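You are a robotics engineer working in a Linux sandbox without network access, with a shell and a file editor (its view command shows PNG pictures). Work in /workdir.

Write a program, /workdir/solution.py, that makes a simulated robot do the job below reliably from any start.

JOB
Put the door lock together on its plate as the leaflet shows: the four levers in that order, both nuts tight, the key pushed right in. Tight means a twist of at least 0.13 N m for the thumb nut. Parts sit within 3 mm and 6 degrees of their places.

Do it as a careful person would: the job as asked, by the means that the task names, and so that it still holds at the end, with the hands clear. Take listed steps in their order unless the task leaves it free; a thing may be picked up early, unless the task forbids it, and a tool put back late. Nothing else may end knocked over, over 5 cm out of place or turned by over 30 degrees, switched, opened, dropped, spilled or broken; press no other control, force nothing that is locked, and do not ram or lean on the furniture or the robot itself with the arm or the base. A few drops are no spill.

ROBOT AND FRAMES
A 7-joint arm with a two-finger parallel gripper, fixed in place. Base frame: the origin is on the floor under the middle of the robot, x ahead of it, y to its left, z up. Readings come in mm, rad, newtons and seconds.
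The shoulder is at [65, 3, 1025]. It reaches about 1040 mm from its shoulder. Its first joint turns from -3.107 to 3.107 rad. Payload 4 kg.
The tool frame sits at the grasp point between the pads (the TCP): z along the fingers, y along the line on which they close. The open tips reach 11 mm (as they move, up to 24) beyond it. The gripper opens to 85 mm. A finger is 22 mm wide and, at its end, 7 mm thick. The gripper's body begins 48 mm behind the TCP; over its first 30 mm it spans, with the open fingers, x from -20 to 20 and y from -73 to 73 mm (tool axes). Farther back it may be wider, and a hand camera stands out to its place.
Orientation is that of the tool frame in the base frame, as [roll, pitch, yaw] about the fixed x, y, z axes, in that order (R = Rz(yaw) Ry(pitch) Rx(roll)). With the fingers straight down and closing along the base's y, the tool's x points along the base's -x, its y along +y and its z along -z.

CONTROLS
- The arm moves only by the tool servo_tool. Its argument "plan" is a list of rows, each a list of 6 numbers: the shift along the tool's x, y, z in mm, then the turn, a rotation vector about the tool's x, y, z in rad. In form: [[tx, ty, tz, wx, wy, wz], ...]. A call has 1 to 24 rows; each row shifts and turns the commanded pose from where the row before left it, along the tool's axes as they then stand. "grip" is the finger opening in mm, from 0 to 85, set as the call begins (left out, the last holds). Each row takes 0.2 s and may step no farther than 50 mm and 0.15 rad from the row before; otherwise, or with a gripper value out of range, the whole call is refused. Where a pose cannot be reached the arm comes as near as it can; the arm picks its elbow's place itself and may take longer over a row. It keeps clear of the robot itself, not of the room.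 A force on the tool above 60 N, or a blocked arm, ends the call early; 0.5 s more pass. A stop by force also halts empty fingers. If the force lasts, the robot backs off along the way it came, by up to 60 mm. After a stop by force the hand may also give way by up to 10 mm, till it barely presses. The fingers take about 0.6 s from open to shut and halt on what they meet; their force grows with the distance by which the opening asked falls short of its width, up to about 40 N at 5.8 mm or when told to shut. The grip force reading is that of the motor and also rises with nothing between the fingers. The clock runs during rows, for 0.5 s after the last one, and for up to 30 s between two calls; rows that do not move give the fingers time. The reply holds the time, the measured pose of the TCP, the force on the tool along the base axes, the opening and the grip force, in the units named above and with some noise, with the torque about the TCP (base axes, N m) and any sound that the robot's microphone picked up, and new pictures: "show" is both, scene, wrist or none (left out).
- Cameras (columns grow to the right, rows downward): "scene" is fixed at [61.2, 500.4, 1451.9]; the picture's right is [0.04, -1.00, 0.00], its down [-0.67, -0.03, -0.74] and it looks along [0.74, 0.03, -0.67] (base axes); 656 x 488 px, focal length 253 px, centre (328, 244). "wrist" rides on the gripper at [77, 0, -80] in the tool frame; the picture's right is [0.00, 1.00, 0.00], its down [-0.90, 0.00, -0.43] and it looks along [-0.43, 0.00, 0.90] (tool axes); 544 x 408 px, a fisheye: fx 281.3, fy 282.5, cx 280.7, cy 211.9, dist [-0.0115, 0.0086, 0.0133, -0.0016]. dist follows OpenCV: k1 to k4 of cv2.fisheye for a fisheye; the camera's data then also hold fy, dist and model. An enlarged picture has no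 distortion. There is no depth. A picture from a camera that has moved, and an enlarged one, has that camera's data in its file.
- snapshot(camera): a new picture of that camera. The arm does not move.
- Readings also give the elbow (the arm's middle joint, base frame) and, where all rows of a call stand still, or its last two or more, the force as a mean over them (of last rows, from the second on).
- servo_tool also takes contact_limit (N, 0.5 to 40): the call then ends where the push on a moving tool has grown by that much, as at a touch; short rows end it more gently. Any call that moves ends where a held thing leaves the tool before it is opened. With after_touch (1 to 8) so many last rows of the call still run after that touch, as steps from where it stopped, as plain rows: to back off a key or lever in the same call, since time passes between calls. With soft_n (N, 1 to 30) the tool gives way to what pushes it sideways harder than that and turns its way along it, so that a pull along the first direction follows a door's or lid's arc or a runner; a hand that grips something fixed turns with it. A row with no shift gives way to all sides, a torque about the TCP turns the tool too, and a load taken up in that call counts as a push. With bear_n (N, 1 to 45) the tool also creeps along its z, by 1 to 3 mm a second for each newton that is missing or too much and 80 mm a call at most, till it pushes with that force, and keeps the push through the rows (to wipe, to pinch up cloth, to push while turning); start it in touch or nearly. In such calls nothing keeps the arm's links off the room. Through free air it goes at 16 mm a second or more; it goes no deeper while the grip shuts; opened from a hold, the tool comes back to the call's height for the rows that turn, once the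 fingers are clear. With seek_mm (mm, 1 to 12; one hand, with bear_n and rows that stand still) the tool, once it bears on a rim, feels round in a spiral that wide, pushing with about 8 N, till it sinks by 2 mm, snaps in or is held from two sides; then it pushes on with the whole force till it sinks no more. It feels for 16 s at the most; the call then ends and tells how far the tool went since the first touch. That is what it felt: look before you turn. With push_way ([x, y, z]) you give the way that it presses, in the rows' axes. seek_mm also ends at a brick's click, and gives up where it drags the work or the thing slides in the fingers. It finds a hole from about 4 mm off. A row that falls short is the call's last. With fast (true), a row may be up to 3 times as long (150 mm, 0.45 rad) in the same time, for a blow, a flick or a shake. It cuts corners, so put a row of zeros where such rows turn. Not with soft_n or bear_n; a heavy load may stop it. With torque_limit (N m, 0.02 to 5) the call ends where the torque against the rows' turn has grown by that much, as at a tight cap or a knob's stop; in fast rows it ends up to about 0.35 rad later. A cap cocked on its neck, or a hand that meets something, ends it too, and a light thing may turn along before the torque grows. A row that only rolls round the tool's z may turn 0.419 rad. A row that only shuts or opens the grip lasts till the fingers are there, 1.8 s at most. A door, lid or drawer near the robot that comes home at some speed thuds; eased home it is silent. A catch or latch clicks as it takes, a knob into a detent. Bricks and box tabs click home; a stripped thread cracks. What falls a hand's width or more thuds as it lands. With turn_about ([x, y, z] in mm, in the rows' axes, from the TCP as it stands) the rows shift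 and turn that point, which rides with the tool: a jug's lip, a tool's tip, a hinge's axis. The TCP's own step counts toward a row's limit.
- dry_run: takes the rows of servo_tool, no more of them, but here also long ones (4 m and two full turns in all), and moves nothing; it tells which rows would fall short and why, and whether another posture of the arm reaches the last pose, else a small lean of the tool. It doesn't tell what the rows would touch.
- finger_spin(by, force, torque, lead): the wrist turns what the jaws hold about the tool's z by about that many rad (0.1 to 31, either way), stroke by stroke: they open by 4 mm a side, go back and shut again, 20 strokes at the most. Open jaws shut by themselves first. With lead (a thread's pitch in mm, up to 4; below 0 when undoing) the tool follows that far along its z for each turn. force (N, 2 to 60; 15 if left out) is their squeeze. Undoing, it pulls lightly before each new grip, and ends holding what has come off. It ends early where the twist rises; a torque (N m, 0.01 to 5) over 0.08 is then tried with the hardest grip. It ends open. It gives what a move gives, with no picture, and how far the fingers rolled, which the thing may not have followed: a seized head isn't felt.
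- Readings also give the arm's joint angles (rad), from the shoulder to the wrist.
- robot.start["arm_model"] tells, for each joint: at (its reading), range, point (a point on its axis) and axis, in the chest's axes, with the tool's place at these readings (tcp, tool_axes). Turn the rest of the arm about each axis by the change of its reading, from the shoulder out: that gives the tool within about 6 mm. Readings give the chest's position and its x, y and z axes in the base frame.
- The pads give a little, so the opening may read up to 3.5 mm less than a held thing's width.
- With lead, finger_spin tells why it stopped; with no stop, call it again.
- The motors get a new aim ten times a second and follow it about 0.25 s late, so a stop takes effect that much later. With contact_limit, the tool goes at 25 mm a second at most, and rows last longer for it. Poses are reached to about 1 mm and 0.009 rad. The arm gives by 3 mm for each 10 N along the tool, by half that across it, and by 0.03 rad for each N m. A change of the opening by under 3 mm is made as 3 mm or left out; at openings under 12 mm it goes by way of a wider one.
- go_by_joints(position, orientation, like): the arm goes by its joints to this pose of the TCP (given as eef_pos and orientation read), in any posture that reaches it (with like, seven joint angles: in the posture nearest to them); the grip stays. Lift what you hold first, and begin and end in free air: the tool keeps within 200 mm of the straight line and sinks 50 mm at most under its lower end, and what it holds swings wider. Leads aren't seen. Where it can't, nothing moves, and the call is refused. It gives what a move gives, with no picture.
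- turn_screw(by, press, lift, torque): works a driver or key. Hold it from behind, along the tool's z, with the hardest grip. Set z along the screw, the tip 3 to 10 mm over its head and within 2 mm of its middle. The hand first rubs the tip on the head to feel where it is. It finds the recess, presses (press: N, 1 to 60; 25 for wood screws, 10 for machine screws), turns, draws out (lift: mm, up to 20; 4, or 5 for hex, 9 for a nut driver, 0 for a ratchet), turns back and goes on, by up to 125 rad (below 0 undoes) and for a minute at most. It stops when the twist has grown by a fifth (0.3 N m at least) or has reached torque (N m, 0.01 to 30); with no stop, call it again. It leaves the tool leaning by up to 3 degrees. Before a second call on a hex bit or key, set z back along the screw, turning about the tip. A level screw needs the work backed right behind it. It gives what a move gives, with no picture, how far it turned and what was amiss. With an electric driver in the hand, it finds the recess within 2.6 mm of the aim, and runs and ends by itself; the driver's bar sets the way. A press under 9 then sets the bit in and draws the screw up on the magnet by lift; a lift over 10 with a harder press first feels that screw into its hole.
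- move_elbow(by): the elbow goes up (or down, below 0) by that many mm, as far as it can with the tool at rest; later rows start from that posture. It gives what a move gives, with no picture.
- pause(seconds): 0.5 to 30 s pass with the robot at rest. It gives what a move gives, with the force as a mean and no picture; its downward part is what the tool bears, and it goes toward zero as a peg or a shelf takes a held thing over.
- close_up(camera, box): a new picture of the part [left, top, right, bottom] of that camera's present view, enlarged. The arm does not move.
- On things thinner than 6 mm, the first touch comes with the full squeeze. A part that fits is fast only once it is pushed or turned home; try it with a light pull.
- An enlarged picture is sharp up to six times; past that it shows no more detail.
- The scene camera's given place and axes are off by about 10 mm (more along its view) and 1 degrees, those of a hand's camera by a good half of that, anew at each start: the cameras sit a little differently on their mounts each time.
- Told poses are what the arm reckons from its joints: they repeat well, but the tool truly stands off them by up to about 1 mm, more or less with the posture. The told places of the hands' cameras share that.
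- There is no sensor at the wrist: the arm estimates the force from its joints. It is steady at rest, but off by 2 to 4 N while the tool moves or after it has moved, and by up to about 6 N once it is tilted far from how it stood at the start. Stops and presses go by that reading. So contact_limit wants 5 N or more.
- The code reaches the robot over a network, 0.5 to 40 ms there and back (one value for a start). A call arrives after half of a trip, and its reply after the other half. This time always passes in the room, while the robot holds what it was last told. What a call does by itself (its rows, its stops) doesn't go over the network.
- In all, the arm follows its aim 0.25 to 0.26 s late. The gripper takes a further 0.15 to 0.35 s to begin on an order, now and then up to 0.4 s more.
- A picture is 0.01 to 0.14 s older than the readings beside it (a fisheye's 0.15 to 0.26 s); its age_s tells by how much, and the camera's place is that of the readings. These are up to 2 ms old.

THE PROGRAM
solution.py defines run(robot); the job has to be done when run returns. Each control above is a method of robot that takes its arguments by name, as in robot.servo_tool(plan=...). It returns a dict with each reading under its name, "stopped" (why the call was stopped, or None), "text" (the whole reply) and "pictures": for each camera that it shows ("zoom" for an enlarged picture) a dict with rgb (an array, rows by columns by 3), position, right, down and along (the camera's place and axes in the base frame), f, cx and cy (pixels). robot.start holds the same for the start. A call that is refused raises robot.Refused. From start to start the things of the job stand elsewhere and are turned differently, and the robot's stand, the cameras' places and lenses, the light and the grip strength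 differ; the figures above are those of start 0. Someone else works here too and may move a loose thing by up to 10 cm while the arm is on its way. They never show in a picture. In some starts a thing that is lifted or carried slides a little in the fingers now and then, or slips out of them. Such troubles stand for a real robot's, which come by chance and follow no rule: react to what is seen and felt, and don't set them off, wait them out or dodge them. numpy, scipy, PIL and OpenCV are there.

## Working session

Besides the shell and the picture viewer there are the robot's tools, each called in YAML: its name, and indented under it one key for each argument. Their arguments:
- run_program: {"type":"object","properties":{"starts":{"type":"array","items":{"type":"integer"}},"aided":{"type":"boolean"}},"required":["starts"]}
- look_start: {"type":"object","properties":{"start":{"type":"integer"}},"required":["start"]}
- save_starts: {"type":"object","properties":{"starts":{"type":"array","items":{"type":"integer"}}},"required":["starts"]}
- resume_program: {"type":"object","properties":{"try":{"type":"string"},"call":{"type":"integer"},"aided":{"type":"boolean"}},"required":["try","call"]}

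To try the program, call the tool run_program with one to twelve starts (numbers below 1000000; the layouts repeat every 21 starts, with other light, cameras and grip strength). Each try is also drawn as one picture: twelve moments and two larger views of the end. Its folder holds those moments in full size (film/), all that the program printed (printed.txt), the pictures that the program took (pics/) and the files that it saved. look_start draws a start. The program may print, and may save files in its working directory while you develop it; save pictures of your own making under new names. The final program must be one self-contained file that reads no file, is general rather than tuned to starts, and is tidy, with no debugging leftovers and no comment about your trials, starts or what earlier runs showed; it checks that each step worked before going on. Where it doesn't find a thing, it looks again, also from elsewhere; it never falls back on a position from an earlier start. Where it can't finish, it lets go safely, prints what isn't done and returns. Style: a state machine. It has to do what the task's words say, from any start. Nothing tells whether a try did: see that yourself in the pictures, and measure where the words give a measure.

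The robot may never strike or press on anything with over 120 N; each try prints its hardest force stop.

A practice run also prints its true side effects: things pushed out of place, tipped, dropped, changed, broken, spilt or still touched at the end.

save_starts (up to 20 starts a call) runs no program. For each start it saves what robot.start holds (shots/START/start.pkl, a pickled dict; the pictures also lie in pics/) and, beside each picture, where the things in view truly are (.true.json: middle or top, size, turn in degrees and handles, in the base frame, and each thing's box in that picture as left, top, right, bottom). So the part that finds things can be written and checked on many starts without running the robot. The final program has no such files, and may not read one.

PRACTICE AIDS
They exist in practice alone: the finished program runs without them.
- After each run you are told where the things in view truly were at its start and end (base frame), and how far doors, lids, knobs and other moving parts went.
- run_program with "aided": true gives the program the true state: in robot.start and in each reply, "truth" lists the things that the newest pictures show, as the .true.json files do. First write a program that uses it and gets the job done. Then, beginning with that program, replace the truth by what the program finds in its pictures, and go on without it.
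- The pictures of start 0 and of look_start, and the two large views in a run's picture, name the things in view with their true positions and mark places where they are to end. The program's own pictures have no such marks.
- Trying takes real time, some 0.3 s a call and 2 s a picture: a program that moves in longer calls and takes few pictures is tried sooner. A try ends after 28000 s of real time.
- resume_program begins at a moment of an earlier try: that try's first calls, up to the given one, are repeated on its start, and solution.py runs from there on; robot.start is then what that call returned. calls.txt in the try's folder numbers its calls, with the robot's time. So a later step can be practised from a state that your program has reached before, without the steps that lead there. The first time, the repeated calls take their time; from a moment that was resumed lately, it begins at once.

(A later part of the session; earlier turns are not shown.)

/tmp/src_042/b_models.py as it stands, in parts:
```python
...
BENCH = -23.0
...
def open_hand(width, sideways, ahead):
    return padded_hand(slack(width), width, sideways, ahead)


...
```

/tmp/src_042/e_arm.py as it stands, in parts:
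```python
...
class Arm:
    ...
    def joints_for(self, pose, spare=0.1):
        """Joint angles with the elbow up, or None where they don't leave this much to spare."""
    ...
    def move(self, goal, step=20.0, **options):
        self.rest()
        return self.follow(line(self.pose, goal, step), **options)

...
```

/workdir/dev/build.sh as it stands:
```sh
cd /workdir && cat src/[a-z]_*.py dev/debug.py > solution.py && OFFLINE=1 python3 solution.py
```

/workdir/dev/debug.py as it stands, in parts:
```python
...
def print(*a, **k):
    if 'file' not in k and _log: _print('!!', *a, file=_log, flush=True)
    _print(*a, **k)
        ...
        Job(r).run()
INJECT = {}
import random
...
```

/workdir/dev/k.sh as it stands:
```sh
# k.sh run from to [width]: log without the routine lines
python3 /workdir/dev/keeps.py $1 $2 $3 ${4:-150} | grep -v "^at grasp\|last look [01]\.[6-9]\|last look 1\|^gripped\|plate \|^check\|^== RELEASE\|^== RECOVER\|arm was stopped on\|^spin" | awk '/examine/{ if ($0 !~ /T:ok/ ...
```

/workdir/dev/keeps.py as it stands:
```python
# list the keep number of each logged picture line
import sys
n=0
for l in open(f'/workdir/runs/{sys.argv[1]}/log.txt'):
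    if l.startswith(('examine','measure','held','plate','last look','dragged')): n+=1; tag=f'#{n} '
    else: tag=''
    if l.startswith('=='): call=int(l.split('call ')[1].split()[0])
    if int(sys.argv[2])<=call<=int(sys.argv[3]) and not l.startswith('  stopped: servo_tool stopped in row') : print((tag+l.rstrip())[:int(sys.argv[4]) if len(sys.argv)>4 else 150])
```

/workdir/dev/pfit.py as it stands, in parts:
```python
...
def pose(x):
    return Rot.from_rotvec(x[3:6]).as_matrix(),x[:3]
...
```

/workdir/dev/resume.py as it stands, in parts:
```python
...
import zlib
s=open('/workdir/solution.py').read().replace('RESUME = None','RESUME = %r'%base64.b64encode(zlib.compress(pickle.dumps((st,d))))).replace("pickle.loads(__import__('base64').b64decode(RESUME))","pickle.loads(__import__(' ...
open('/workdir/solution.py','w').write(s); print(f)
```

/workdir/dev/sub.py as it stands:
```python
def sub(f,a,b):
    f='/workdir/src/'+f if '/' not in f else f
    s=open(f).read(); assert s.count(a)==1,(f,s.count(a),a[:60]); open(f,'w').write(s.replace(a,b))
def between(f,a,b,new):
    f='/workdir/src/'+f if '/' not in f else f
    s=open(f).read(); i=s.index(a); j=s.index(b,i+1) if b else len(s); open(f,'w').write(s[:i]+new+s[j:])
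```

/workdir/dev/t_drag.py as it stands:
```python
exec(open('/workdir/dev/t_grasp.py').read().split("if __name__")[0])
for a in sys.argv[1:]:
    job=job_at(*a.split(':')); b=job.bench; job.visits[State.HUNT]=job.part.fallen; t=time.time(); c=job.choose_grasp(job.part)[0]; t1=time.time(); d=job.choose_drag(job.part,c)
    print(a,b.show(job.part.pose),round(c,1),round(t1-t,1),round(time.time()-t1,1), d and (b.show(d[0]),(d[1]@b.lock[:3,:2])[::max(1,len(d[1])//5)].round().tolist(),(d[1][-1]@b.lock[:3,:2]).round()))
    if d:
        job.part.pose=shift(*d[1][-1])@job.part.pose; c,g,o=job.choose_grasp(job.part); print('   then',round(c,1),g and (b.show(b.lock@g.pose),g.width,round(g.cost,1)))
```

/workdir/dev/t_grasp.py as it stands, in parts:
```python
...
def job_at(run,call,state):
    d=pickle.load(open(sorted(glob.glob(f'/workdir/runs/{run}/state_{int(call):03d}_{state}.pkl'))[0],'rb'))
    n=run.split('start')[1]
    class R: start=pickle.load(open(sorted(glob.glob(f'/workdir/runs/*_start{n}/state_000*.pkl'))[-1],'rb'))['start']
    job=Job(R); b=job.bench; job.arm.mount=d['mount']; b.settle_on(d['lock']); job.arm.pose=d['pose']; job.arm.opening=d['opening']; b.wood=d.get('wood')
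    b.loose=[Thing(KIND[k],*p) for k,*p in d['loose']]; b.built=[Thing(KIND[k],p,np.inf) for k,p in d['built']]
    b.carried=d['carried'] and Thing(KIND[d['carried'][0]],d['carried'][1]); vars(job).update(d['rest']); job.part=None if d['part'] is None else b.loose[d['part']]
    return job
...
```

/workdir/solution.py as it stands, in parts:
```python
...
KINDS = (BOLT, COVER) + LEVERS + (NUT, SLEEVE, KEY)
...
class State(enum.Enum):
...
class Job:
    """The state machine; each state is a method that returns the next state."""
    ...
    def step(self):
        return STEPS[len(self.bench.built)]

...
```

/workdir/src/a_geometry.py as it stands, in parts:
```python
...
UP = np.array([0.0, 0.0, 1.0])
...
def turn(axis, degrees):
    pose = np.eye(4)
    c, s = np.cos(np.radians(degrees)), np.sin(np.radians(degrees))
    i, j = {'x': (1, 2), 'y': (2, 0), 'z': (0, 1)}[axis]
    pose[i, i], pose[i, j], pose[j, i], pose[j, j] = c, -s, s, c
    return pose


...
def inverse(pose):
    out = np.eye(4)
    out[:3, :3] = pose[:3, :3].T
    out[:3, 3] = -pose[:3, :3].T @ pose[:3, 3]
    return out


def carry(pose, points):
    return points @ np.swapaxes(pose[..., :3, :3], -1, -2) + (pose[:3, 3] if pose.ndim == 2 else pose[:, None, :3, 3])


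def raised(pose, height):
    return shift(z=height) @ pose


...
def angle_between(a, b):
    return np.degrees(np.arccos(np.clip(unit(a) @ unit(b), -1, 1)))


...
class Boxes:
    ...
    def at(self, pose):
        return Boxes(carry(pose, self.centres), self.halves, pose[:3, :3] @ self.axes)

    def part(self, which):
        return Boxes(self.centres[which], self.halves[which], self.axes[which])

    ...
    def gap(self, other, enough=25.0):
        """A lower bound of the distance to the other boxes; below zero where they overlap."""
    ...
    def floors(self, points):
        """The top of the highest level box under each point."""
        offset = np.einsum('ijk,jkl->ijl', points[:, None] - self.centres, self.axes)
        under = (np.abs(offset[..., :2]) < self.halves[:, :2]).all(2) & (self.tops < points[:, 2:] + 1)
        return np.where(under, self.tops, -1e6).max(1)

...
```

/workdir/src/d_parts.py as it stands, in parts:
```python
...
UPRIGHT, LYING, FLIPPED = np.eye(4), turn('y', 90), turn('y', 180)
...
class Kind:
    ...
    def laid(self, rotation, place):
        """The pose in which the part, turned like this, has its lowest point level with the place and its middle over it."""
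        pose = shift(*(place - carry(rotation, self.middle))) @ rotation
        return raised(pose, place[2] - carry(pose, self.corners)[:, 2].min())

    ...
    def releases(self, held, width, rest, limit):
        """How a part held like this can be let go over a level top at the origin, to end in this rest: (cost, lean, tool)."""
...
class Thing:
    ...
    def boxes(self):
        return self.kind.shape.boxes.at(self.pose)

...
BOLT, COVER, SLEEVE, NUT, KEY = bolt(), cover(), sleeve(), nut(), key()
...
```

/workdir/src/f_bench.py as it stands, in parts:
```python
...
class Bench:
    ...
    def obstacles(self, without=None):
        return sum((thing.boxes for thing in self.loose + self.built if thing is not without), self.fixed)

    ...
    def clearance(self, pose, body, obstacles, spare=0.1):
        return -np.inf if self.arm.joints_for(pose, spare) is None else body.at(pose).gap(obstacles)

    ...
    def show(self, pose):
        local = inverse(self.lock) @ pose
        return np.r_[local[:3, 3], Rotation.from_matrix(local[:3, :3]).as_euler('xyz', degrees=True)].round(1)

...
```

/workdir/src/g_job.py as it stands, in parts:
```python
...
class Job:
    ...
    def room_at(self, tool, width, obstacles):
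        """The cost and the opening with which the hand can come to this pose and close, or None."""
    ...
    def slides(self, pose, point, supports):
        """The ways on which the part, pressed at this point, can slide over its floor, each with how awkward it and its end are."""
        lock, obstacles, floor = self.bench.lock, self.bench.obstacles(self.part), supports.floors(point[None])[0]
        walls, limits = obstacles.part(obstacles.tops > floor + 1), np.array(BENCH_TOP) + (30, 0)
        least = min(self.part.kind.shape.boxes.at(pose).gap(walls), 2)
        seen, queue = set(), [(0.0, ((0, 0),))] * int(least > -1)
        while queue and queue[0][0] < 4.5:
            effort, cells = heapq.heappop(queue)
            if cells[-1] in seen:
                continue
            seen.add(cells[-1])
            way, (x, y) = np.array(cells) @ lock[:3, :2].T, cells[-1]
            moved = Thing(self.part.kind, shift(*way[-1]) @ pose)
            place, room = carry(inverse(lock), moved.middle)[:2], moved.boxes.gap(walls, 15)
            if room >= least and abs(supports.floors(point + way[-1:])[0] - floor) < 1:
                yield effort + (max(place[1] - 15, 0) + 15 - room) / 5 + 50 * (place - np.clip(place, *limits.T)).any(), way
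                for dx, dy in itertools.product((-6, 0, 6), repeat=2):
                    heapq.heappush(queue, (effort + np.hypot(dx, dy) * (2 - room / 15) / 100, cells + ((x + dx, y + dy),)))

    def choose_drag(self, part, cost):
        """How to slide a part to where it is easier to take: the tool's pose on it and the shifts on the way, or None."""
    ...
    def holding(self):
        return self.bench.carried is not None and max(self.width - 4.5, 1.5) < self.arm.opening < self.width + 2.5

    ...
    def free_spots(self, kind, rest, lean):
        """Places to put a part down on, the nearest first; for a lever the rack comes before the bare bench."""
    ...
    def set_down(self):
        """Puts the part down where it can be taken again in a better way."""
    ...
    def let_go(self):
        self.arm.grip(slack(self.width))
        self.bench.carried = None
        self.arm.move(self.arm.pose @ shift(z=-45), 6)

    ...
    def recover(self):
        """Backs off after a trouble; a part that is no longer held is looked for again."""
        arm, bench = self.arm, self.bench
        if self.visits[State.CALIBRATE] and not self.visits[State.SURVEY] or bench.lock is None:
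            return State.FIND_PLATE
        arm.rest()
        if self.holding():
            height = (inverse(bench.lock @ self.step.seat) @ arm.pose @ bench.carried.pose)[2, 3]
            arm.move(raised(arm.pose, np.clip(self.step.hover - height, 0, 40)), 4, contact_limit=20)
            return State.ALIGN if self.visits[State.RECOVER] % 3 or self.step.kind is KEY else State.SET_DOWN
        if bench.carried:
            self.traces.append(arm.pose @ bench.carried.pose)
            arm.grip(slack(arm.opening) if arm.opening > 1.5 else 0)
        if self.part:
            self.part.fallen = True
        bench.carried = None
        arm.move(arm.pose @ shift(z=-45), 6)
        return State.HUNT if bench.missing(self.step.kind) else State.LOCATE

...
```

```bash
cd /workdir && cat > dev/t_x.py <<'EOF'
exec(open('/workdir/dev/t_grasp.py').read().split("if __name__")[0])
job=job_at('042_start12',355,'RECOVER'); b=job.bench
o=job.slides
def sl(pose,point,sup):
    r=list(o(pose,point,sup)); print(len(r), b.show(pose), carry(inverse(b.lock),point), sup.floors(point[None])-b.lock[2,3]); 
    ob=b.obstacles(job.part); w=ob.part(ob.tops>sup.floors(point[None])[0]+1); print(job.part.kind.shape.boxes.at(pose).gap(w))
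    return r
job.slides=sl
job.choose_drag(job.part,56)
print([(t.kind.name,b.show(t.pose)) for t in b.loose])
EOF
python3 dev/t_x.py
```

```text
316 [-128.5   59.   -20.7  180.    -0.    19.9] [-103.83   64.53  -21.5 ] [-23.7]
11.015190220819285
[('key', array([265.5, -82.4, -20.5,   1.7,  -0.2,  -0.2])), ('cover', array([167.3,  15.6, -23.4,   0.1,  -0.2,  92.5])), ('nut', array([ 175.7, -148.3,  -20.5,    2.1,   -1.5,    0. ])), ('nut', array([ 116.8, -137.6,  -20.6,    0.4,   -2.5,    0. ])), ('sleeve', array([300.2, 109.9, -23.4,  -0.1,  -0.1,   0. ])), ('sleeve', array([ 50.3, -77.7, -23.4,  -0.1,  -0.1,   0.2])), ('black lever', array([-211.3,  -57.6,  -13.5,    1.5,   -1.4,   -1.8])), ('copper lever', array([-128.5,   59. ,  -20. ,  180. ,   -0. ,   19.9]))]
```

```bash
cd /workdir && python3 - <<'EOF'
exec(open('/workdir/dev/sub.py').read())
sub('g_job.py', """        seen, queue = set(), [(0.0, ((0, 0),))] * int(least > -1)
        while queue and queue[0][0] < 4.5:
""", """        seen, queue, worthwhile = set(), [(0.0, ((0, 0),))] * int(least > -1), 10.0
        while queue and queue[0][0] < worthwhile:
""")
sub('g_job.py', """                yield effort + (max(place[1] - 15, 0) + 15 - room) / 5 + 50 * (place - np.clip(place, *limits.T)).any(), way
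""", """                score = effort + (max(place[1] - 15, 0) + 15 - room) / 5 + 50 * (place - np.clip(place, *limits.T)).any()
                worthwhile = min(worthwhile, score + 2)
                yield score, way
""")
EOF
python3 dev/t_drag.py 042_start12:355:RECOVER 037_start2:133:DRAG 037_start2:209:DRAG 037_start4:185:DRAG 037_start5:142:DRAG 037_start5:231:DRAG 037_start7:174:DRAG 037_start7:194:DRAG 042_start10:480:DRAG 042_start12:269:DRAG 2>&1 | cut -c1-230; grep -h "^drag " runs/037_start[2457]/log.txt runs/042_start1[02]/log.txt; grep "sleeve" runs/042_start12/log.txt | grep examine | head -8 | cut -c1-150
cat > dev/t_x.py <<'EOF'
exec(open('/workdir/dev/t_grasp.py').read().split("if __name__")[0])
job=job_at('042_start12',355,'RECOVER'); b=job.bench
b.loose=[job.part]
for kind,z in ((job.part.kind,BENCH),(job.part.kind,BENCH+8),(BOLT,BENCH)):
  part=job.part; part.kind=kind
  part.pose=b.lock@kind.laid(turn('z',20*(z==BENCH))@FLIPPED,np.array([160,-60,z] if z==BENCH else [-180,-60,z])); ob=b.obstacles(part)
  if kind is BOLT: part.pose=b.lock@kind.laid(turn('z',20)@turn('y',186),np.array([160,-60,z]))
  rows=[]
  for g in kind.grasps:
    tool=part.pose@g.pose; lean=angle_between(tool[:3,2],-UP)
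    if lean>62: continue
    room=job.room_at(tool,g.width,ob)
    if not room: continue
    r=min(kind.releases(inverse(g.pose),g.width,*kind.rests[0]),key=lambda r:r[0],default=None)
    if r: rows.append((round(g.cost+room[0]+r[0],1),round(g.cost,1),round(lean),g.width,b.show(b.lock@g.pose)[:3],'rel',round(r[0],1),round(r[1]),round(angle_between(r[2][:3,2],-UP))))
  print(kind.name,z,len(rows))
  for r in sorted(rows,key=lambda r:r[0])[:5]: print('  ',*r)
EOF
python3 dev/t_x.py
```

```text
042_start12:355:RECOVER [-128.5   59.   -20.   180.    -0.    19.9] 56.1 2.1 3.6 (array([-103.8,   60. ,    5. ,  180. ,  -35. ,   90. ]), [[0.0, 0.0], [78.0, 24.0], [156.0, 24.0], [234.0, 30.0], [312.0, 36.0], [354.0, -24.0]], ar
   then 50.0 (array([ 34. ,  -2. , -20.2,  -0. ,   0. , 180. ]), 25, np.float64(2.0))
037_start2:133:DRAG [-194.9 -138.6  -14.    24.     3.4   -8. ] 9.3 0.9 0.1 (array([-156. , -131.5,   13.4, -180. ,   12. ,  -90. ]), [[0.0, 0.0], [0.0, 6.0], [0.0, 12.0], [0.0, 18.0]], array([ 0., 18.]))
   then 17.6 (array([ 27.5,   5.4,  13.5, 180. , -20. , -90. ]), 75, np.float64(8.3))
037_start2:209:DRAG [-202.    82.6  -15.2    0.3    0.3   -6.2] 11.4 0.4 0.9 (array([-156.4,   76.7,   14. , -180. ,   20. ,  -90. ]), [[0.0, 0.0], [-0.0, -18.0], [-0.0, -36.0], [-0.0, -54.0], [-0.0, -72.0], [-0.0, -90.0]], array(
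   then 4.8 (array([ 30.3,  -2. ,  24. , 180. ,  10. ,   0. ]), 25, np.float64(4.0))
037_start4:185:DRAG [-219.6   96.1  -17.7  -28.7   -4.2   -7.6] 28.2 1.0 0.3 (array([-204. ,   89.9,   14. , -180. ,   20. ,  -90. ]), [[0.0, 0.0], [-0.0, -12.0], [-0.0, -24.0], [-0.0, -36.0], [-0.0, -48.0], [-0.0, -60.0], [-0.0, 
   then 10.8 (array([ 27.5,   0.9,  16.2, 180. ,  25. , -90. ]), 75, np.float64(9.4))
037_start5:142:DRAG [-155.5 -144.5  -16.6   16.     3.1   -3.8] 9.1 1.1 0.1 (array([-154.1, -131.5,   13.4, -180. ,   12. ,  -90. ]), [[0.0, 0.0], [-0.0, 6.0], [-0.0, 12.0], [0.0, 18.0]], array([ 0., 18.]))
   then 9.1 (array([ 27.5,   3.7,  13.6, 180. , -10. , -90. ]), 75, np.float64(7.0))
037_start5:231:DRAG [-202.6   77.6  -15.4    0.2    0.1   -6. ] 9.7 1.0 0.4 (array([-155.7,   72. ,   13.4, -180. ,   12. ,  -90. ]), [[0.0, 0.0], [0.0, -12.0], [0.0, -24.0], [-0.0, -36.0], [0.0, -48.0], [0.0, -60.0]], array([  0.
   then 3.2 (array([ 31.5,  -2. ,  23.2, 180. ,  10. , 180. ]), 25, np.float64(2.2))
037_start7:174:DRAG [-214.7   86.7  -13.5    1.    10.    13.6] inf 0.6 0.3 (array([-203.6,   88.3,   14. , -180. ,   20. ,  -90. ]), [[0.0, 0.0], [-0.0, -18.0], [-0.0, -36.0], [0.0, -54.0], [-0.0, -72.0], [-0.0, -90.0]], array([ 
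   then 2.9 (array([ 31.5,  -2. ,  23.2, 180. ,  10. , 180. ]), 25, np.float64(2.2))
037_start7:194:DRAG [-214.3    4.4  -15.4   -0.6    0.3   21.9] inf 0.7 0.1 (array([-203.6,   16.3,   13.4,  180. ,   12. ,  -90. ]), [[0.0, 0.0], [-0.0, -6.0], [-0.0, -12.0], [-0.0, -18.0]], array([ -0., -18.]))
   then 3.2 (array([ 36.5,  -2. ,  23.2, 180. ,  10. ,   0. ]), 25, np.float64(2.2))
042_start10:480:DRAG [-227.7   79.6  -14.7   -0.1    0.4    8.6] 22.5 1.2 0.4 (array([-203.7,   84.2,   13.4, -180. ,   12. ,  -90. ]), [[0.0, 0.0], [0.0, -12.0], [0.0, -24.0], [-0.0, -36.0], [0.0, -48.0], [0.0, -60.0], [-0.0, -72
   then 3.2 (array([ 36.5,  -2. ,  23.2, 180. ,  10. ,   0. ]), 25, np.float64(2.2))
042_start12:269:DRAG [-206.4   98.1  -18.7  -22.9   -2.6   -6.1] 24.1 1.1 0.2 (array([-156.3,   89.7,   14. ,  180. ,   20. ,  -90. ]), [[0.0, 0.0], [0.0, -18.0], [0.0, -36.0], [0.0, -54.0], [0.0, -72.0]], array([  0., -84.]))
   then 9.5 (array([ 27.5,   0.9,  15.3, 180. ,  15. , -90. ]), 75, np.float64(8.0))
drag [-156.  -131.5   13.4 -180.    12.   -90. ] [-0. 20.  0.]
drag [-156.4   76.7   14.  -180.    20.   -90. ] [ -0. -65.   0.]
drag [-204.    89.9   14.  -180.    20.   -90. ] [ -0. -80.   0.]
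drag [-154.1 -131.5   13.4 -180.    12.   -90. ] [ 0. 20.  0.]
drag [-155.7   72.    13.4 -180.    12.   -90. ] [ -0. -60.   0.]
drag [-203.6   88.3   14.  -180.    20.   -90. ] [ -0. -80.   0.]
drag [-203.6   16.3   13.4  180.    12.   -90. ] [ -0. -20.   0.]
drag [-203.7   84.2   13.4 -180.    12.   -90. ] [ -0. -70.   0.]
drag [-156.3   89.7   14.   180.    20.   -90. ] [ -0. -80.   0.]
drag [ -5.3  99.7   5.4 180.   25.  -90. ] [-98.67 -35.91   0.  ]
examine sleeve 1 1.0 [300.2 109.9 -23.4  -0.1  -0.1   0. ] True T:ok d=[ 1.2  0.5 -0.2] tilt=0/0 yaw+0
examine sleeve 1 1.03 [ 50.3 -77.7 -23.4  -0.1  -0.1   0.2] True T:ok d=[-0.1  0.7 -0.2] tilt=0/0 yaw+0
copper lever -23.0 56
   35.5 12.6 20 21 [ 59.3   0.  -23. ] rel 20.0 75 85
   36.1 16.6 40 25 [ 41.1  -2.  -22. ] rel 16.5 68 73
   36.3 16.2 30 21 [ 62.6   0.  -23. ] rel 17.1 68 83
   36.5 13.2 30 25 [ 37.5  -2.  -22.8] rel 20.3 75 75
   36.5 13.6 20 21 [ 62.3   0.  -23. ] rel 20.0 75 85
copper lever -15.0 287
   23.7 7.2 40 25 [ 41.4  -2.  -20.1] rel 16.5 68 73
   23.7 8.7 45 25 [ 47.9  -2.  -19.4] rel 15.0 60 75
   23.8 7.7 45 25 [ 42.9  -2.  -19.4] rel 16.1 68 68
   24.7 8.2 40 25 [ 46.4  -2.  -20.1] rel 16.5 68 73
   24.8 8.7 45 25 [ 37.9  -2.  -19.4] rel 16.1 68 68
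bolt -23.0 98
   17.9 4.9 34 20.8 [ 80.2   0.  -13.8] rel 13.0 52 88
   17.9 6.0 44 20.8 [ 81.9   0.  -12.2] rel 11.0 45 85
   17.9 7.0 44 20.8 [107.9   0.  -12.2] rel 11.0 45 85
   18.1 5.5 39 20.8 [ 81.1   0.  -13.1] rel 12.6 52 83
   18.2 6.8 44 20.8 [ 82.1   0.  -14.7] rel 11.4 45 85
```

```bash
cd /workdir && cat >> dev/debug.py <<'EOF'
FLIP = set()
STOP_AFTER = 99
_seating, _set_down, _locate = Job.seating, Job.set_down, Job.locate
_rests = {k: k.rests for k in KINDS}
def _flip_locate(self):
    if len(self.bench.built) >= STOP_AFTER: return State.FINISH
    if self.step.name in FLIP: self.step.kind.rests = ((FLIPPED, 75),)
    return _locate(self)
def _flip_seating(self, *a, **k):
    return None if self.step.name in FLIP else _seating(self, *a, **k)
def _flip_set_down(self):
    out = _set_down(self)
    FLIP.discard(self.step.name); self.step.kind.rests = _rests[self.step.kind]
    return out
Job.seating, Job.set_down, Job.locate = _flip_seating, _flip_set_down, _flip_locate
EOF
cat > dev/inject.sh <<'EOF'
# inject.sh "python dict expression" ["flip set" [stop after]]
sh /workdir/dev/build.sh && python3 - "$1" "${2:-set()}" "${3:-99}" <<'PY'
import sys
s=open('/workdir/solution.py').read().replace('INJECT = {}','INJECT = '+sys.argv[1]).replace('FLIP = set()','FLIP = '+sys.argv[2]).replace('STOP_AFTER = 99','STOP_AFTER = '+sys.argv[3]); open('/workdir/solution.py','w').write(s)
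PY
EOF
sh dev/inject.sh "{}" "{'bolt','brass lever','copper lever'}" 4
```

```text
(no output)
```

run_program:
  starts: [9,10]
  aided: true

```text
start 9: the program ran to its end; ended at 190 s after 128 calls; force stops 0; side effects: lock bolt is still touched; picture: runs/043_start9/film.png
truly, at the start (base frame, mm): lock bolt middle [260.0, 529.0, 746.0], turned -4.0 degrees; brass lever middle [301.0, 680.0, 749.0], turned -39.0 degrees; blued lever middle [207.0, 616.0, 749.0], turned -49.0 degrees; copper lever middle [367.0, 743.0, 749.0], turned -59.0 degrees; black lever middle [264.0, 646.0, 749.0], turned -45.0 degrees; spacer sleeve middle [484.0, 629.0, 751.0], turned -120.0 degrees; spacer sleeve middle [660.0, 370.0, 751.0], turned -134.0 degrees; lock cover middle [592.0, 427.0, 752.0], turned -103.0 degrees; door key middle [557.0, 309.0, 775.0], turned -45.0 degrees; thumb nut middle [442.0, 378.0, 748.0], turned -27.0 degrees; thumb nut middle [462.0, 312.0, 748.0], turned -95.0 degrees; green drawer middle [663.0, 250.0, 784.0], turned -45.0 degrees
truly, at the end (base frame, mm): lock bolt middle [265.0, 309.0, 1044.0], turned -124.0 degrees; brass lever middle [301.0, 680.0, 749.0], turned -39.0 degrees; blued lever middle [207.0, 616.0, 749.0], turned -49.0 degrees; copper lever middle [367.0, 743.0, 749.0], turned -59.0 degrees; black lever middle [264.0, 646.0, 749.0], turned -45.0 degrees; spacer sleeve middle [484.0, 629.0, 751.0], turned -120.0 degrees; spacer sleeve middle [660.0, 370.0, 751.0], turned -134.0 degrees; lock cover middle [592.0, 427.0, 752.0], turned -103.0 degrees; door key middle [557.0, 309.0, 775.0], turned -45.0 degrees; thumb nut middle [442.0, 378.0, 748.0], turned -27.0 degrees; thumb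 nut middle [462.0, 312.0, 748.0], turned -95.0 degrees
set_down: there is no room to put the bolt down
set_down: there is no room to put the bolt down
set_down: there is no room to put the bolt down
set_down: there is no room to put the bolt down
set_down: there is no room to put the bolt down
set_down: there is no room to put the bolt down
set_down: there is no room to put the bolt down
set_down: there is no room to put the bolt down
set_down: there is no room to put the bolt down
set_down: there is no room to put the bolt down
set_down: there is no room to put the bolt down
set_down: there is no room to put the bolt down
set_down: there is no room to put the bolt down
set_down: there is no room to put the bolt down
set_down: there is no room to put the bolt down
set_down: there is no room to put the bolt down
Not done: bolt, brass lever, blued lever, copper lever, black lever, left sleeve, right sleeve, cover, left nut, right nut, key

start 10: the program ran to its end; ended at 176 s after 125 calls; force stops 0; side effects: lock bolt is still touched; picture: runs/043_start10/film.png
truly, at the start (base frame, mm): lock bolt middle [468.0, 256.0, 746.0], turned 47.0 degrees; brass lever middle [377.0, 548.0, 749.0], turned -45.0 degrees; blued lever middle [258.0, 434.0, 746.0], turned -75.0 degrees; copper lever middle [417.0, 615.0, 749.0], turned -36.0 degrees; black lever middle [355.0, 498.0, 749.0], turned -46.0 degrees; spacer sleeve middle [520.0, 515.0, 751.0], turned -131.0 degrees; spacer sleeve middle [530.0, 236.0, 751.0], turned 123.0 degrees; lock cover middle [686.0, 293.0, 752.0], turned 73.0 degrees; door key middle [628.0, 168.0, 775.0], turned -45.0 degrees; thumb nut middle [591.0, 326.0, 748.0], turned -131.0 degrees; thumb nut middle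 [609.0, 88.0, 748.0], turned 140.0 degrees; leaflet middle [638.0, 553.0, 995.0], turned -45.0 degrees; green drawer middle [733.0, 108.0, 784.0], turned -45.0 degrees; teal drawer middle [811.0, 186.0, 784.0], turned -45.0 degrees
truly, at the end (base frame, mm): lock bolt middle [331.0, 254.0, 1046.0], turned -137.0 degrees; brass lever middle [377.0, 548.0, 749.0], turned -45.0 degrees; blued lever middle [258.0, 434.0, 746.0], turned -75.0 degrees; copper lever middle [417.0, 615.0, 749.0], turned -36.0 degrees; black lever middle [355.0, 498.0, 749.0], turned -46.0 degrees; spacer sleeve middle [520.0, 515.0, 751.0], turned -131.0 degrees; spacer sleeve middle [530.0, 236.0, 751.0], turned 123.0 degrees; lock cover middle [686.0, 293.0, 752.0], turned 73.0 degrees; door key middle [628.0, 168.0, 775.0], turned -45.0 degrees; thumb nut middle [591.0, 326.0, 748.0], turned -131.0 degrees; thumb nut middle [609.0, 88.0, 748.0], turned 140.0 degrees
set_down: there is no room to put the bolt down
set_down: there is no room to put the bolt down
set_down: there is no room to put the bolt down
set_down: there is no room to put the bolt down
set_down: there is no room to put the bolt down
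set_down: there is no room to put the bolt down
set_down: there is no room to put the bolt down
set_down: there is no room to put the bolt down
set_down: there is no room to put the bolt down
set_down: there is no room to put the bolt down
set_down: there is no room to put the bolt down
set_down: there is no room to put the bolt down
set_down: there is no room to put the bolt down
set_down: there is no room to put the bolt down
set_down: there is no room to put the bolt down
set_down: there is no room to put the bolt down
Not done: bolt, brass lever, blued lever, copper lever, black lever, left sleeve, right sleeve, cover, left nut, right nut, key
```

```bash
cd /workdir && sh dev/k.sh 043_start9 0 75 170 | tail -12; f=$(ls runs/043_start9/state*SET_DOWN* | head -1); echo $f; cat > dev/t_x.py <<'EOF'
exec(open('/workdir/dev/t_grasp.py').read().split("if __name__")[0])
job=job_at('043_start9',sys.argv[1],'SET_DOWN'); b=job.bench; c=b.carried; kind=c.kind
print(b.show(b.lock@inverse(c.pose)))
for rest in (FLIPPED,UPRIGHT):
  for cost,lean,tool in sorted(kind.releases(c.pose,job.width,rest,75),key=lambda r:r[0])[:4]:
    spots=list(job.free_spots(kind,rest,lean)); hand=open_hand(job.width,2,.5)
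    print(round(cost,1),round(lean),round(angle_between(tool[:3,2],-UP)),len(spots),sum(job.arm.joints_for(s@tool) is not None for s in spots),sum(b.clearance(s@tool,hand,b.obstacles())>0 for s in spots))
EOF
python3 dev/t_x.py $(echo $f | sed 's/.*state_0*\([0-9]*\)_.*/\1/')
```

```text
#5 examine nut 1 0.98 [ 137.1 -119.8 -22. 0.8 -3.2 -0. ] True T:ok d=[ 2.1 -1.2 1.1] tilt=3/0 yaw+0
#6 examine sleeve 1 0.93 [295.4 28.7 -23.5 0.5 -0.2 0.2] True T:ok d=[ 1.3 -0.3 -0.3] tilt=0/0 yaw+0
#8 examine bolt 10 0.81 [-136.2 -173.5 -24.1 1.1 0.9 41.2] True T:ok d=[ 0.9 -0.6 -1.2] tilt=1/0 yaw+0
#9 examine sleeve 1 1.0 [-12.8 88.1 -23.9 -0. 0.2 0.1] True T:ok d=[ 1.4 0.6 -0.7] tilt=0/0 yaw+0
#10 examine copper lever 50 0.99 [-202. 92.8 -14.3 0.2 -0.7 -14.3] True T:ok d=[ 0.1 -0.9 1.7] tilt=0/0 yaw+0
#12 examine black lever 50 1.04 [-207.4 -54.9 -13.7 1.9 -1.5 -0.1] True T:ok d=[ 0.9 -0.6 2.6] tilt=2/0 yaw+0
#13 examine blued lever 50 0.79 [-227.1 -113.8 -13.3 -0.7 9.1 -4.3] True T:ok d=[ 0. -0.1 -2. ] tilt=9/9 yaw+0
== LOCATE bolt t=86 call 57 cpu 10
#14 measure bolt 0.76 [-135.6 -173.7 -22.3 0.3 0.8 41.4] 2 True T:ok d=[ 1.2 -0.8 0.7] tilt=0/0 yaw+0
plan 24.75 False
== PICK bolt t=92 call 62 cpu 17
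grasp [ 72. -0. 25.4 180. 0. 180. ] 20.8 32.8
runs/043_start9/state_076_SET_DOWN.pkl
[  72.3   -0.9   24.8 -179.6   -0.2 -179.9]
0.3 0 0 177 176 143
0.3 0 0 177 176 142
```

```bash
cd /workdir && python3 - <<'EOF'
exec(open('/workdir/dev/sub.py').read())
sub('g_job.py', """            if self.holding():
                self.set_down()
        with contextlib.suppress(Trouble, self.robot.Refused):
""", """            if self.holding():
                self.set_down()
        with contextlib.suppress(Trouble, self.robot.Refused):
            if self.holding():
                arm.move(raised(arm.pose, bench.level - arm.pose[2, 3]), 4, contact_limit=6)
                self.let_go()
""")
sub('/workdir/dev/debug.py', "    if self.step.name in FLIP: self.step.kind.rests = ((FLIPPED, 75),)\n", "    if self.step.name in FLIP: self.step.kind.rests = ((FLIPPED, 75), (UPRIGHT, 45)); self.visits[State.SET_DOWN] = 3\n")
sub('/workdir/dev/debug.py', "    FLIP.discard(self.step.name); self", "    if self.step.name in FLIP: self.visits[State.SET_DOWN] = 0\n    FLIP.discard(self.step.name); self")
EOF
sh dev/build.sh
```

```text
(no output)
```

run_program:
  starts: [9,10,11,12,14]
  aided: true

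```text
start 9: the program ran to its end; ended at 3109 s after 1154 calls; force stops 0; side effects: none; picture: runs/044_start9/film.png
truly, at the start (base frame, mm): lock bolt middle [260.0, 529.0, 746.0], turned -4.0 degrees; brass lever middle [301.0, 680.0, 749.0], turned -39.0 degrees; blued lever middle [207.0, 616.0, 749.0], turned -49.0 degrees; copper lever middle [367.0, 743.0, 749.0], turned -59.0 degrees; black lever middle [264.0, 646.0, 749.0], turned -45.0 degrees; spacer sleeve middle [484.0, 629.0, 751.0], turned -120.0 degrees; spacer sleeve middle [660.0, 370.0, 751.0], turned -134.0 degrees; lock cover middle [592.0, 427.0, 752.0], turned -103.0 degrees; door key middle [557.0, 309.0, 775.0], turned -45.0 degrees; thumb nut middle [442.0, 378.0, 748.0], turned -27.0 degrees; thumb nut middle [462.0, 312.0, 748.0], turned -95.0 degrees; green drawer middle [663.0, 250.0, 784.0], turned -45.0 degrees
truly, at the end (base frame, mm): lock bolt middle [449.0, 558.0, 769.0], turned -46.0 degrees; lock cover middle [431.0, 559.0, 776.0], turned -46.0 degrees; door key middle [445.0, 432.0, 745.0], turned 44.0 degrees; thumb nut middle [390.0, 580.0, 796.0], turned 83.0 degrees; thumb nut middle [453.0, 518.0, 796.0], turned 15.0 degrees
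the sleeve seems to have moved
insert: the right nut does not go in
align: the arm was stopped on its way
pick: the key is not in the fingers
locate: the key cannot be reached
locate: the key cannot be reached
locate: the key cannot be reached
locate: the key is no longer in its place
Not done: key

start 10: the program ran to its end; ended at 1646 s after 594 calls; force stops 0; side effects: none; picture: runs/044_start10/film.png
truly, at the start (base frame, mm): lock bolt middle [468.0, 256.0, 746.0], turned 47.0 degrees; brass lever middle [377.0, 548.0, 749.0], turned -45.0 degrees; blued lever middle [258.0, 434.0, 746.0], turned -75.0 degrees; copper lever middle [417.0, 615.0, 749.0], turned -36.0 degrees; black lever middle [355.0, 498.0, 749.0], turned -46.0 degrees; spacer sleeve middle [520.0, 515.0, 751.0], turned -131.0 degrees; spacer sleeve middle [530.0, 236.0, 751.0], turned 123.0 degrees; lock cover middle [686.0, 293.0, 752.0], turned 73.0 degrees; door key middle [628.0, 168.0, 775.0], turned -45.0 degrees; thumb nut middle [591.0, 326.0, 748.0], turned -131.0 degrees; thumb nut middle [609.0, 88.0, 748.0], turned 140.0 degrees; leaflet middle [638.0, 553.0, 995.0], turned -45.0 degrees; green drawer middle [733.0, 108.0, 784.0], turned -45.0 degrees; teal drawer middle [811.0, 186.0, 784.0], turned -45.0 degrees
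truly, at the end (base frame, mm): lock bolt middle [521.0, 416.0, 769.0], turned -46.0 degrees; blued lever middle [505.0, 428.0, 771.0], turned -45.0 degrees; lock cover middle [502.0, 417.0, 776.0], turned -46.0 degrees; door key middle [492.0, 407.0, 796.0], turned -45.0 degrees; thumb nut middle [461.0, 438.0, 796.0], turned -21.0 degrees; thumb nut middle [523.0, 376.0, 796.0], turned -106.0 degrees
locate: the key is not to be seen
The lock is assembled.

start 11: the program ran to its end; ended at 1417 s after 565 calls; force stops 0; side effects: none; picture: runs/044_start11/film.png
truly, at the start (base frame, mm): lock bolt middle [360.0, 367.0, 752.0], turned 152.0 degrees; brass lever middle [388.0, 556.0, 749.0], turned -45.0 degrees; blued lever middle [291.0, 462.0, 749.0], turned -45.0 degrees; copper lever middle [465.0, 582.0, 748.0], turned -41.0 degrees; black lever middle [348.0, 494.0, 749.0], turned -40.0 degrees; spacer sleeve middle [462.0, 366.0, 751.0], turned 136.0 degrees; spacer sleeve middle [543.0, 235.0, 751.0], turned 46.0 degrees; lock cover middle [647.0, 385.0, 752.0], turned 112.0 degrees; door key middle [628.0, 168.0, 775.0], turned -45.0 degrees; thumb nut middle [485.0, 262.0, 748.0], turned 41.0 degrees; thumb nut middle [603.0, 320.0, 748.0], turned -155.0 degrees; leaflet middle [638.0, 553.0, 995.0], turned -45.0 degrees
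truly, at the end (base frame, mm): lock bolt middle [519.0, 417.0, 769.0], turned -45.0 degrees; blued lever middle [505.0, 429.0, 771.0], turned -44.0 degrees; lock cover middle [502.0, 417.0, 776.0], turned -46.0 degrees; door key middle [491.0, 407.0, 796.0], turned -45.0 degrees; thumb nut middle [461.0, 438.0, 796.0], turned 160.0 degrees; thumb nut middle [523.0, 376.0, 796.0], turned -47.0 degrees
align: the arm was stopped on its way
The lock is assembled.

start 12: the program ran to its end; ended at 1748 s after 709 calls; force stops 0; side effects: none; picture: runs/044_start12/film.png
truly, at the start (base frame, mm): lock bolt middle [274.0, 416.0, 746.0], turned -31.0 degrees; brass lever middle [376.0, 545.0, 749.0], turned -41.0 degrees; blued lever middle [294.0, 462.0, 749.0], turned -48.0 degrees; copper lever middle [442.0, 611.0, 748.0], turned -51.0 degrees; black lever middle [329.0, 506.0, 749.0], turned -47.0 degrees; spacer sleeve middle [790.0, 282.0, 751.0], turned -172.0 degrees; spacer sleeve middle [482.0, 327.0, 751.0], turned -52.0 degrees; lock cover middle [630.0, 309.0, 752.0], turned 48.0 degrees; door key middle [628.0, 168.0, 775.0], turned -45.0 degrees; thumb nut middle [484.0, 238.0, 748.0], turned -180.0 degrees; thumb nut middle [519.0, 188.0, 748.0], turned -126.0 degrees; leaflet middle [633.0, 559.0, 995.0], turned -45.0 degrees; knurled nut middle [78.0, 552.0, 749.0], turned 135.0 degrees; knurled nut middle [117.0, 590.0, 749.0], turned 135.0 degrees; brass cap middle [159.0, 633.0, 746.0], turned 135.0 degrees
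truly, at the end (base frame, mm): lock bolt middle [520.0, 417.0, 769.0], turned -45.0 degrees; blued lever middle [505.0, 428.0, 771.0], turned -45.0 degrees; copper lever middle [505.0, 429.0, 774.0], turned -46.0 degrees; lock cover middle [502.0, 418.0, 776.0], turned -45.0 degrees; door key middle [491.0, 406.0, 796.0], turned -45.0 degrees; thumb nut middle [461.0, 438.0, 796.0], turned -68.0 degrees; thumb nut middle [523.0, 376.0, 796.0], turned -15.0 degrees
locate: the sleeve cannot be reached
locate: the sleeve cannot be reached
locate: the sleeve cannot be reached
locate: the sleeve cannot be reached
locate: the sleeve cannot be reached
locate: the sleeve cannot be reached
locate: the sleeve cannot be reached
locate: the sleeve cannot be reached
locate: the key is no longer in its place
locate: the key is not to be seen
The lock is assembled.

start 14: the program ran to its end; ended at 1769 s after 779 calls; force stops 0; side effects: none; picture: runs/044_start14/film.png
truly, at the start (base frame, mm): lock bolt middle [427.0, 355.0, 754.0], turned -13.0 degrees; brass lever middle [420.0, 561.0, 749.0], turned -45.0 degrees; blued lever middle [340.0, 442.0, 747.0], turned -52.0 degrees; copper lever middle [498.0, 601.0, 747.0], turned -35.0 degrees; black lever middle [360.0, 554.0, 749.0], turned -50.0 degrees; spacer sleeve middle [582.0, 230.0, 751.0], turned 87.0 degrees; spacer sleeve middle [514.0, 265.0, 751.0], turned 27.0 degrees; lock cover middle [670.0, 383.0, 752.0], turned -114.0 degrees; door key middle [663.0, 203.0, 775.0], turned -45.0 degrees; thumb nut middle [625.0, 271.0, 748.0], turned -168.0 degrees; knurled nut middle [113.0, 587.0, 749.0], turned 135.0 degrees; knurled nut middle [152.0, 626.0, 749.0], turned 135.0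 degrees; brass cap middle [194.0, 668.0, 746.0], turned 135.0 degrees
truly, at the end (base frame, mm): lock bolt middle [556.0, 451.0, 769.0], turned -45.0 degrees; lock cover middle [537.0, 453.0, 776.0], turned -45.0 degrees; door key middle [393.0, 462.0, 745.0], turned -108.0 degrees; thumb nut middle [496.0, 474.0, 796.0], turned -59.0 degrees; thumb nut middle [559.0, 412.0, 796.0], turned -2.0 degrees
insert: the cover does not go in
align: the nut cannot be made out in the fingers
insert: the key does not go in
insert: the key does not go in
insert: the key does not go in
insert: the key does not go in
insert: the key does not go in
insert: the key does not go in
insert: the key does not go in
insert: the key does not go in
insert: the key does not go in
insert: the key does not go in
insert: the key does not go in
insert: the key does not go in
insert: the key does not go in
insert: the key does not go in
insert: the key does not go in
insert: the key does not go in
Not done: key
```

```bash
cd /workdir; grep -n "DROP\|!!" runs/044_start14/log.txt | head -8; awk '/== LOCATE cover/{f=1} f' runs/044_start14/log.txt | grep -v "^examine\|^last look\|^at grasp\|^gripped\|^spin" | cut -c1-190 | head -90
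```

```text
203:!! insert: the cover does not go in
252:!! align: the nut cannot be made out in the fingers
306:!! insert: the key does not go in
314:!! insert: the key does not go in
324:!! insert: the key does not go in
332:!! insert: the key does not go in
340:!! insert: the key does not go in
348:!! insert: the key does not go in
== LOCATE cover t=689 call 384 cpu 27
measure cover 1.04 [143.3  44.  -23.2   0.1   0.1 -69.4] 2 True T:ok d=[0.  1.1 0.4] tilt=0/0 yaw+0
check cover 221.68 -23.0 False
plan 1.45 False
== PICK cover t=695 call 389 cpu 28
grasp [ 15.    0.   25.3 180.    0.    0. ] 58 70
== ALIGN cover t=721 call 402 cpu 28
held 1.02 [-0.36  0.5   0.18 -0.06 -0.18 -0.07] T:ok d=[-0.6  0.3 -0.4] tilt=0/0 yaw+0
plate 1.0 [-0.64 -0.51  0.05 -0.   -0.   -0.05]
== INSERT cover t=728 call 407 cpu 28
  stopped: servo_tool stopped in row 21: the force on the tool changed by as much as was asked; the commanded pose now lies on the row's line, as far along as the tool got
held 0.96 [ 0.19  0.05  2.14 -0.23  3.13 -0.25] T:ok d=[-1.3  0.6 -0.4] tilt=2/3 yaw+0
inserted True 0.3 [ 0.17 -0.41 -5.58] [-0.6, -0.9, -1.3] misfit 1.09 5.7
!! insert: the cover does not go in
== RECOVER cover t=743 call 414 cpu 29
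== ALIGN cover t=746 call 415 cpu 29
held 1.01 [-0.04  0.03  0.01  0.08 -0.07  0.03] T:ok d=[-1.2  0.2  0. ] tilt=0/0 yaw+0
plate 0.9 [-0.82 -0.49  0.05 -0.   -0.   -0.05]
== INSERT cover t=750 call 419 cpu 30
held 1.0 [-0.01 -0.    0.03 -0.14 -0.03 -0.04] T:ok d=[-1.5  0.8 -0.3] tilt=0/1 yaw+0
inserted False 0.3 [-0.04 -0.32 -0.89] [-0.9, 0.0, 0.3] misfit 0.67 1.07
== RELEASE cover t=760 call 424 cpu 30
== CHECK cover t=766 call 426 cpu 30
measure cover 0.99 [-0.7  0.6  0.2 -0.4 -0.   0.2] 2 True T:ok d=[ 0.2  1.5 -0.2] tilt=0/1 yaw+0
check cover 1.31 0.45 False
== LOCATE left nut t=774 call 430 cpu 31
measure nut 1.05 [190.  -67.7 -22.6  -0.    0.3   0.1] 2 True T:ok d=[-0.2  0.7  0.4] tilt=0/0 yaw+0
check left nut 240.13 -48.0 False
plan 1.39 False
== PICK left nut t=780 call 435 cpu 31
grasp [  0.    0.   26.5 180.    0.    0. ] 19 31
== ALIGN left nut t=804 call 447 cpu 31
held 1.11 [ 0.24  0.92 -0.4   0.08 -0.21  0.  ] T:ok d=[-0.5  0.2  0.4] tilt=0/0 yaw+0
plate 0.93 [ 0.17 -0.77 -0.   -0.    0.    0.02]
== INSERT left nut t=811 call 451 cpu 31
held 1.13 [0.19 0.06 0.11 0.05 0.04 0.  ] T:ok d=[0.3 0.3 0.4] tilt=0/0 yaw+0
inserted False 3.0 [ 0.72 -0.04 -3.42] [-2.2, -2.2, 5.5] misfit 0.89 3.3
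== TIGHTEN left nut t=820 call 457 cpu 31
  stopped: finger_spin the twist at the wrist rose to the torque asked for
  stopped: finger_spin the twist at the wrist rose to the torque asked for
== RELEASE left nut t=1022 call 466 cpu 31
== CHECK left nut t=1027 call 468 cpu 31
measure nut 1.0 [-44.3 -13.6  25.4   0.1   0.2   0. ] 2 True T:ok d=[0.1 0.9 0.5] tilt=0/0 yaw+0
check left nut 0.45 0.39 True
== LOCATE right nut t=1033 call 472 cpu 32
measure nut 1.12 [ 276.3 -174.3  -22.4    0.2   -0.1   -0.2] 2 True T:ok d=[-0.8  1.3  0.7] tilt=0/0 yaw+0
check right nut 282.27 -48.0 False
plan 1.39 False
== PICK right nut t=1040 call 477 cpu 32
grasp [  0.    0.   26.5 180.    0.    0. ] 19 31
== ALIGN right nut t=1066 call 491 cpu 32
held 0.53 [-0.11 -0.04  2.27 -0.03 42.52  0.01] T:OFF d=[ -1.9  -0.4 -49.5] tilt=42/5 yaw+0
!! align: the nut cannot be made out in the fingers
== RECOVER right nut t=1075 call 496 cpu 34
== ALIGN right nut t=1077 call 497 cpu 34
held 0.59 [-0.86 -0.16 -0.5  -0.    2.69 -0.01] T:OFF d=[ -1.9  -0.4 -46.4] tilt=2/4 yaw+0
plate 0.74 [ 0.02 -0.65  0.02  0.   -0.   -0.09]
held 0.6 [-0.17  0.01  0.5   0.01  7.53 -0.01] T:OFF d=[ -3.4  -1.6 -47.1] tilt=7/5 yaw+0
plate 0.73 [-0.24 -0.63  0.04  0.    0.   -0.03]
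== SET_DOWN right nut t=1084 call 504 cpu 37
held 0.64 [ 0.14  0.09 -0.31  0.01 -3.69 -0.01] T:OFF d=[ -3.1  -1.5 -46.8] tilt=3/5 yaw+0
spot [ 40. -80. -23.   0.   0.   0.] 6.56 [ 39.9 -79.6   4.7 180.    0.  180. ] [np.float64(-1.4)]
== LOCATE right nut t=1100 call 509 cpu 39
measure nut 1.05 [ 35.6 -79.9 -22.8   0.6  -0.1   0.2] 2 True T:ok d=[0.3 0.6 0.3] tilt=0/0 yaw+0
check right nut 66.55 -48.0 False
plan 1.39 False
== PICK right nut t=1108 call 516 cpu 39
grasp [  0.    0.   26.5 180.    0.  -60. ] 19 31
== ALIGN right nut t=1137 call 529 cpu 39
held 1.07 [-0.09  0.56 -0.8  -0.16 -0.45  0.  ] T:ok d=[-0.1  0.8  0.1] tilt=0/1 yaw+0
plate 0.75 [ 0.12 -0.49  0.01  0.   -0.   -0.09]
== INSERT right nut t=1149 call 535 cpu 40
held 1.14 [ 0.2  -0.02 -0.15 -0.04 -0.07 -0.  ] T:ok d=[-0.6  0.2  0.5] tilt=0/0 yaw+0
inserted False 3.0 [-0.09 -0.01 -3.24] [-0.6, -1.3, 3.9] misfit 0.09 3.39
== TIGHTEN right nut t=1160 call 542 cpu 40
  stopped: finger_spin the twist at the wrist rose to the torque asked for
  stopped: finger_spin the twist at the wrist rose to the torque asked for
== RELEASE right nut t=1354 call 551 cpu 40
== CHECK right nut t=1359 call 553 cpu 40
measure nut 0.96 [ 43.4 -14.2  25.9   0.1   0.   -0. ] 2 True T:ok d=[-0.9  0.9  0.9] tilt=0/0 yaw+0
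check right nut 0.64 0.86 True
== LOCATE key t=1365 call 557 cpu 40
measure key 0.82 [264.2 -86.3 -21.9   0.    0.  179.7] 2 True T:OFF d=[ 3.4  5.4 -0.3] tilt=0/0 yaw-179
bow [264.15 -74.3  -23.41] 179.69 False
plan 0.52 False
== PICK key t=1372 call 563 cpu 40
grasp [  0.    0.   69.9 180.    0.    0. ] 3.4 15.4
== ALIGN key t=1396 call 575 cpu 40
held 0.63 [  0.27   0.63  -0.58  -0.13 -23.82   0.2 ] T:OFF d=[-9.4  1.4  1.4] tilt=23/0 yaw-179
plate 1.09 [-0.52 -0.05  0.2   0.    0.   -0.02]
```

```bash
cd /workdir && python3 dev/keeps.py 044_start14 490 600 150 | head -24; grep -n "examine key" runs/044_start14/log.txt | cut -c1-160
```

```text
== ALIGN right nut t=1066 call 491 cpu 32
#84 held 0.53 [-0.11 -0.04  2.27 -0.03 42.52  0.01] T:OFF d=[ -1.9  -0.4 -49.5] tilt=42/5 yaw+0
!! align: the nut cannot be made out in the fingers
== RECOVER right nut t=1075 call 496 cpu 34
== ALIGN right nut t=1077 call 497 cpu 34
#85 held 0.59 [-0.86 -0.16 -0.5  -0.    2.69 -0.01] T:OFF d=[ -1.9  -0.4 -46.4] tilt=2/4 yaw+0
#86 plate 0.74 [ 0.02 -0.65  0.02  0.   -0.   -0.09]
#87 held 0.6 [-0.17  0.01  0.5   0.01  7.53 -0.01] T:OFF d=[ -3.4  -1.6 -47.1] tilt=7/5 yaw+0
#88 plate 0.73 [-0.24 -0.63  0.04  0.    0.   -0.03]
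== SET_DOWN right nut t=1084 call 504 cpu 37
#89 held 0.64 [ 0.14  0.09 -0.31  0.01 -3.69 -0.01] T:OFF d=[ -3.1  -1.5 -46.8] tilt=3/5 yaw+0
spot [ 40. -80. -23.   0.   0.   0.] 6.56 [ 39.9 -79.6   4.7 180.    0.  180. ] [np.float64(-1.4)]
== LOCATE right nut t=1100 call 509 cpu 39
#90 measure nut 1.05 [ 35.6 -79.9 -22.8   0.6  -0.1   0.2] 2 True T:ok d=[0.3 0.6 0.3] tilt=0/0 yaw+0
check right nut 66.55 -48.0 False
plan 1.39 False
== PICK right nut t=1108 call 516 cpu 39
grasp [  0.    0.   26.5 180.    0.  -60. ] 19 31
#91 last look 0.97 [-0.55 -0.14  0.03  0.    0.    0.  ]
at grasp [-0.03 -0.01 -0.22  0.    0.    0.  ] [0.3, -0.2, 0.0]
gripped 18.8 40.6 [0.2, -0.1, 0.2]
== ALIGN right nut t=1137 call 529 cpu 39
#92 held 1.07 [-0.09  0.56 -0.8  -0.16 -0.45  0.  ] T:ok d=[-0.1  0.8  0.1] tilt=0/1 yaw+0
#93 plate 0.75 [ 0.12 -0.49  0.01  0.   -0.   -0.09]
5:examine key 1 0.64 [262.7 -87.2 -20.4  -0.5   1.6   0.1] False T:ok d=[-1.3  1.3  1.2] tilt=1/0 yaw+0
7:examine key 10 0.78 [ 261.2  -86.7  -22.2   -0.2   -3.1 -179.9] True T:OFF d=[ 2.3  5.8 -0.7] tilt=3/0 yaw-179
```

```bash
cd /workdir && python3 dev/keeps.py 044_start14 556 585 120 | grep "^#"; cat dev/show3.py; python3 dev/show3.py 0.75 044_start14:84,85,92,96,97,99
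```

```text
#96 measure key 0.82 [264.2 -86.3 -21.9   0.    0.  179.7] 2 True T:OFF d=[ 3.4  5.4 -0.3] tilt=0/0 yaw-179
#97 last look 0.93 [ 0.19  0.03 -0.03 -0.    0.   -0.  ]
#98 last look 0.84 [-0.94  0.14  0.01  0.    0.   -0.02]
#99 held 0.63 [  0.27   0.63  -0.58  -0.13 -23.82   0.2 ] T:OFF d=[-9.4  1.4  1.4] tilt=23/0 yaw-179
#100 plate 1.09 [-0.52 -0.05  0.2   0.    0.   -0.02]
#101 held 0.8 [ 0.47  0.06 -0.22 -0.23 -0.44  0.14] T:OFF d=[-8.3  1.  -0.7] tilt=0/24 yaw-179
#102 plate 1.0 [-0.23 -0.19  0.07  0.   -0.   -0.02]
# show3.py scale run:n,n run:n ...
exec(open('/workdir/dev/lib.py').read())
sc=float(sys.argv[1]); ims=[]
for a in sys.argv[2:]:
    run,ns=a.split(':')
    for n in ns.split(','):
        f=glob.glob(f'/workdir/runs/{run}/keep_{int(n):03d}_*.pkl')[0]; tag,k,ps,pose=kept(f)
        for p in ps: ims.append(cv2.resize(overlay(p,[(k.shape if k else PLATE,pose)],run[4:]+' '+f.split('keep_')[1][:-4],.75),None,fx=sc,fy=sc,interpolation=cv2.INTER_AREA))
tile(ims,min(len(ims),int(1700/(544*sc))))
```

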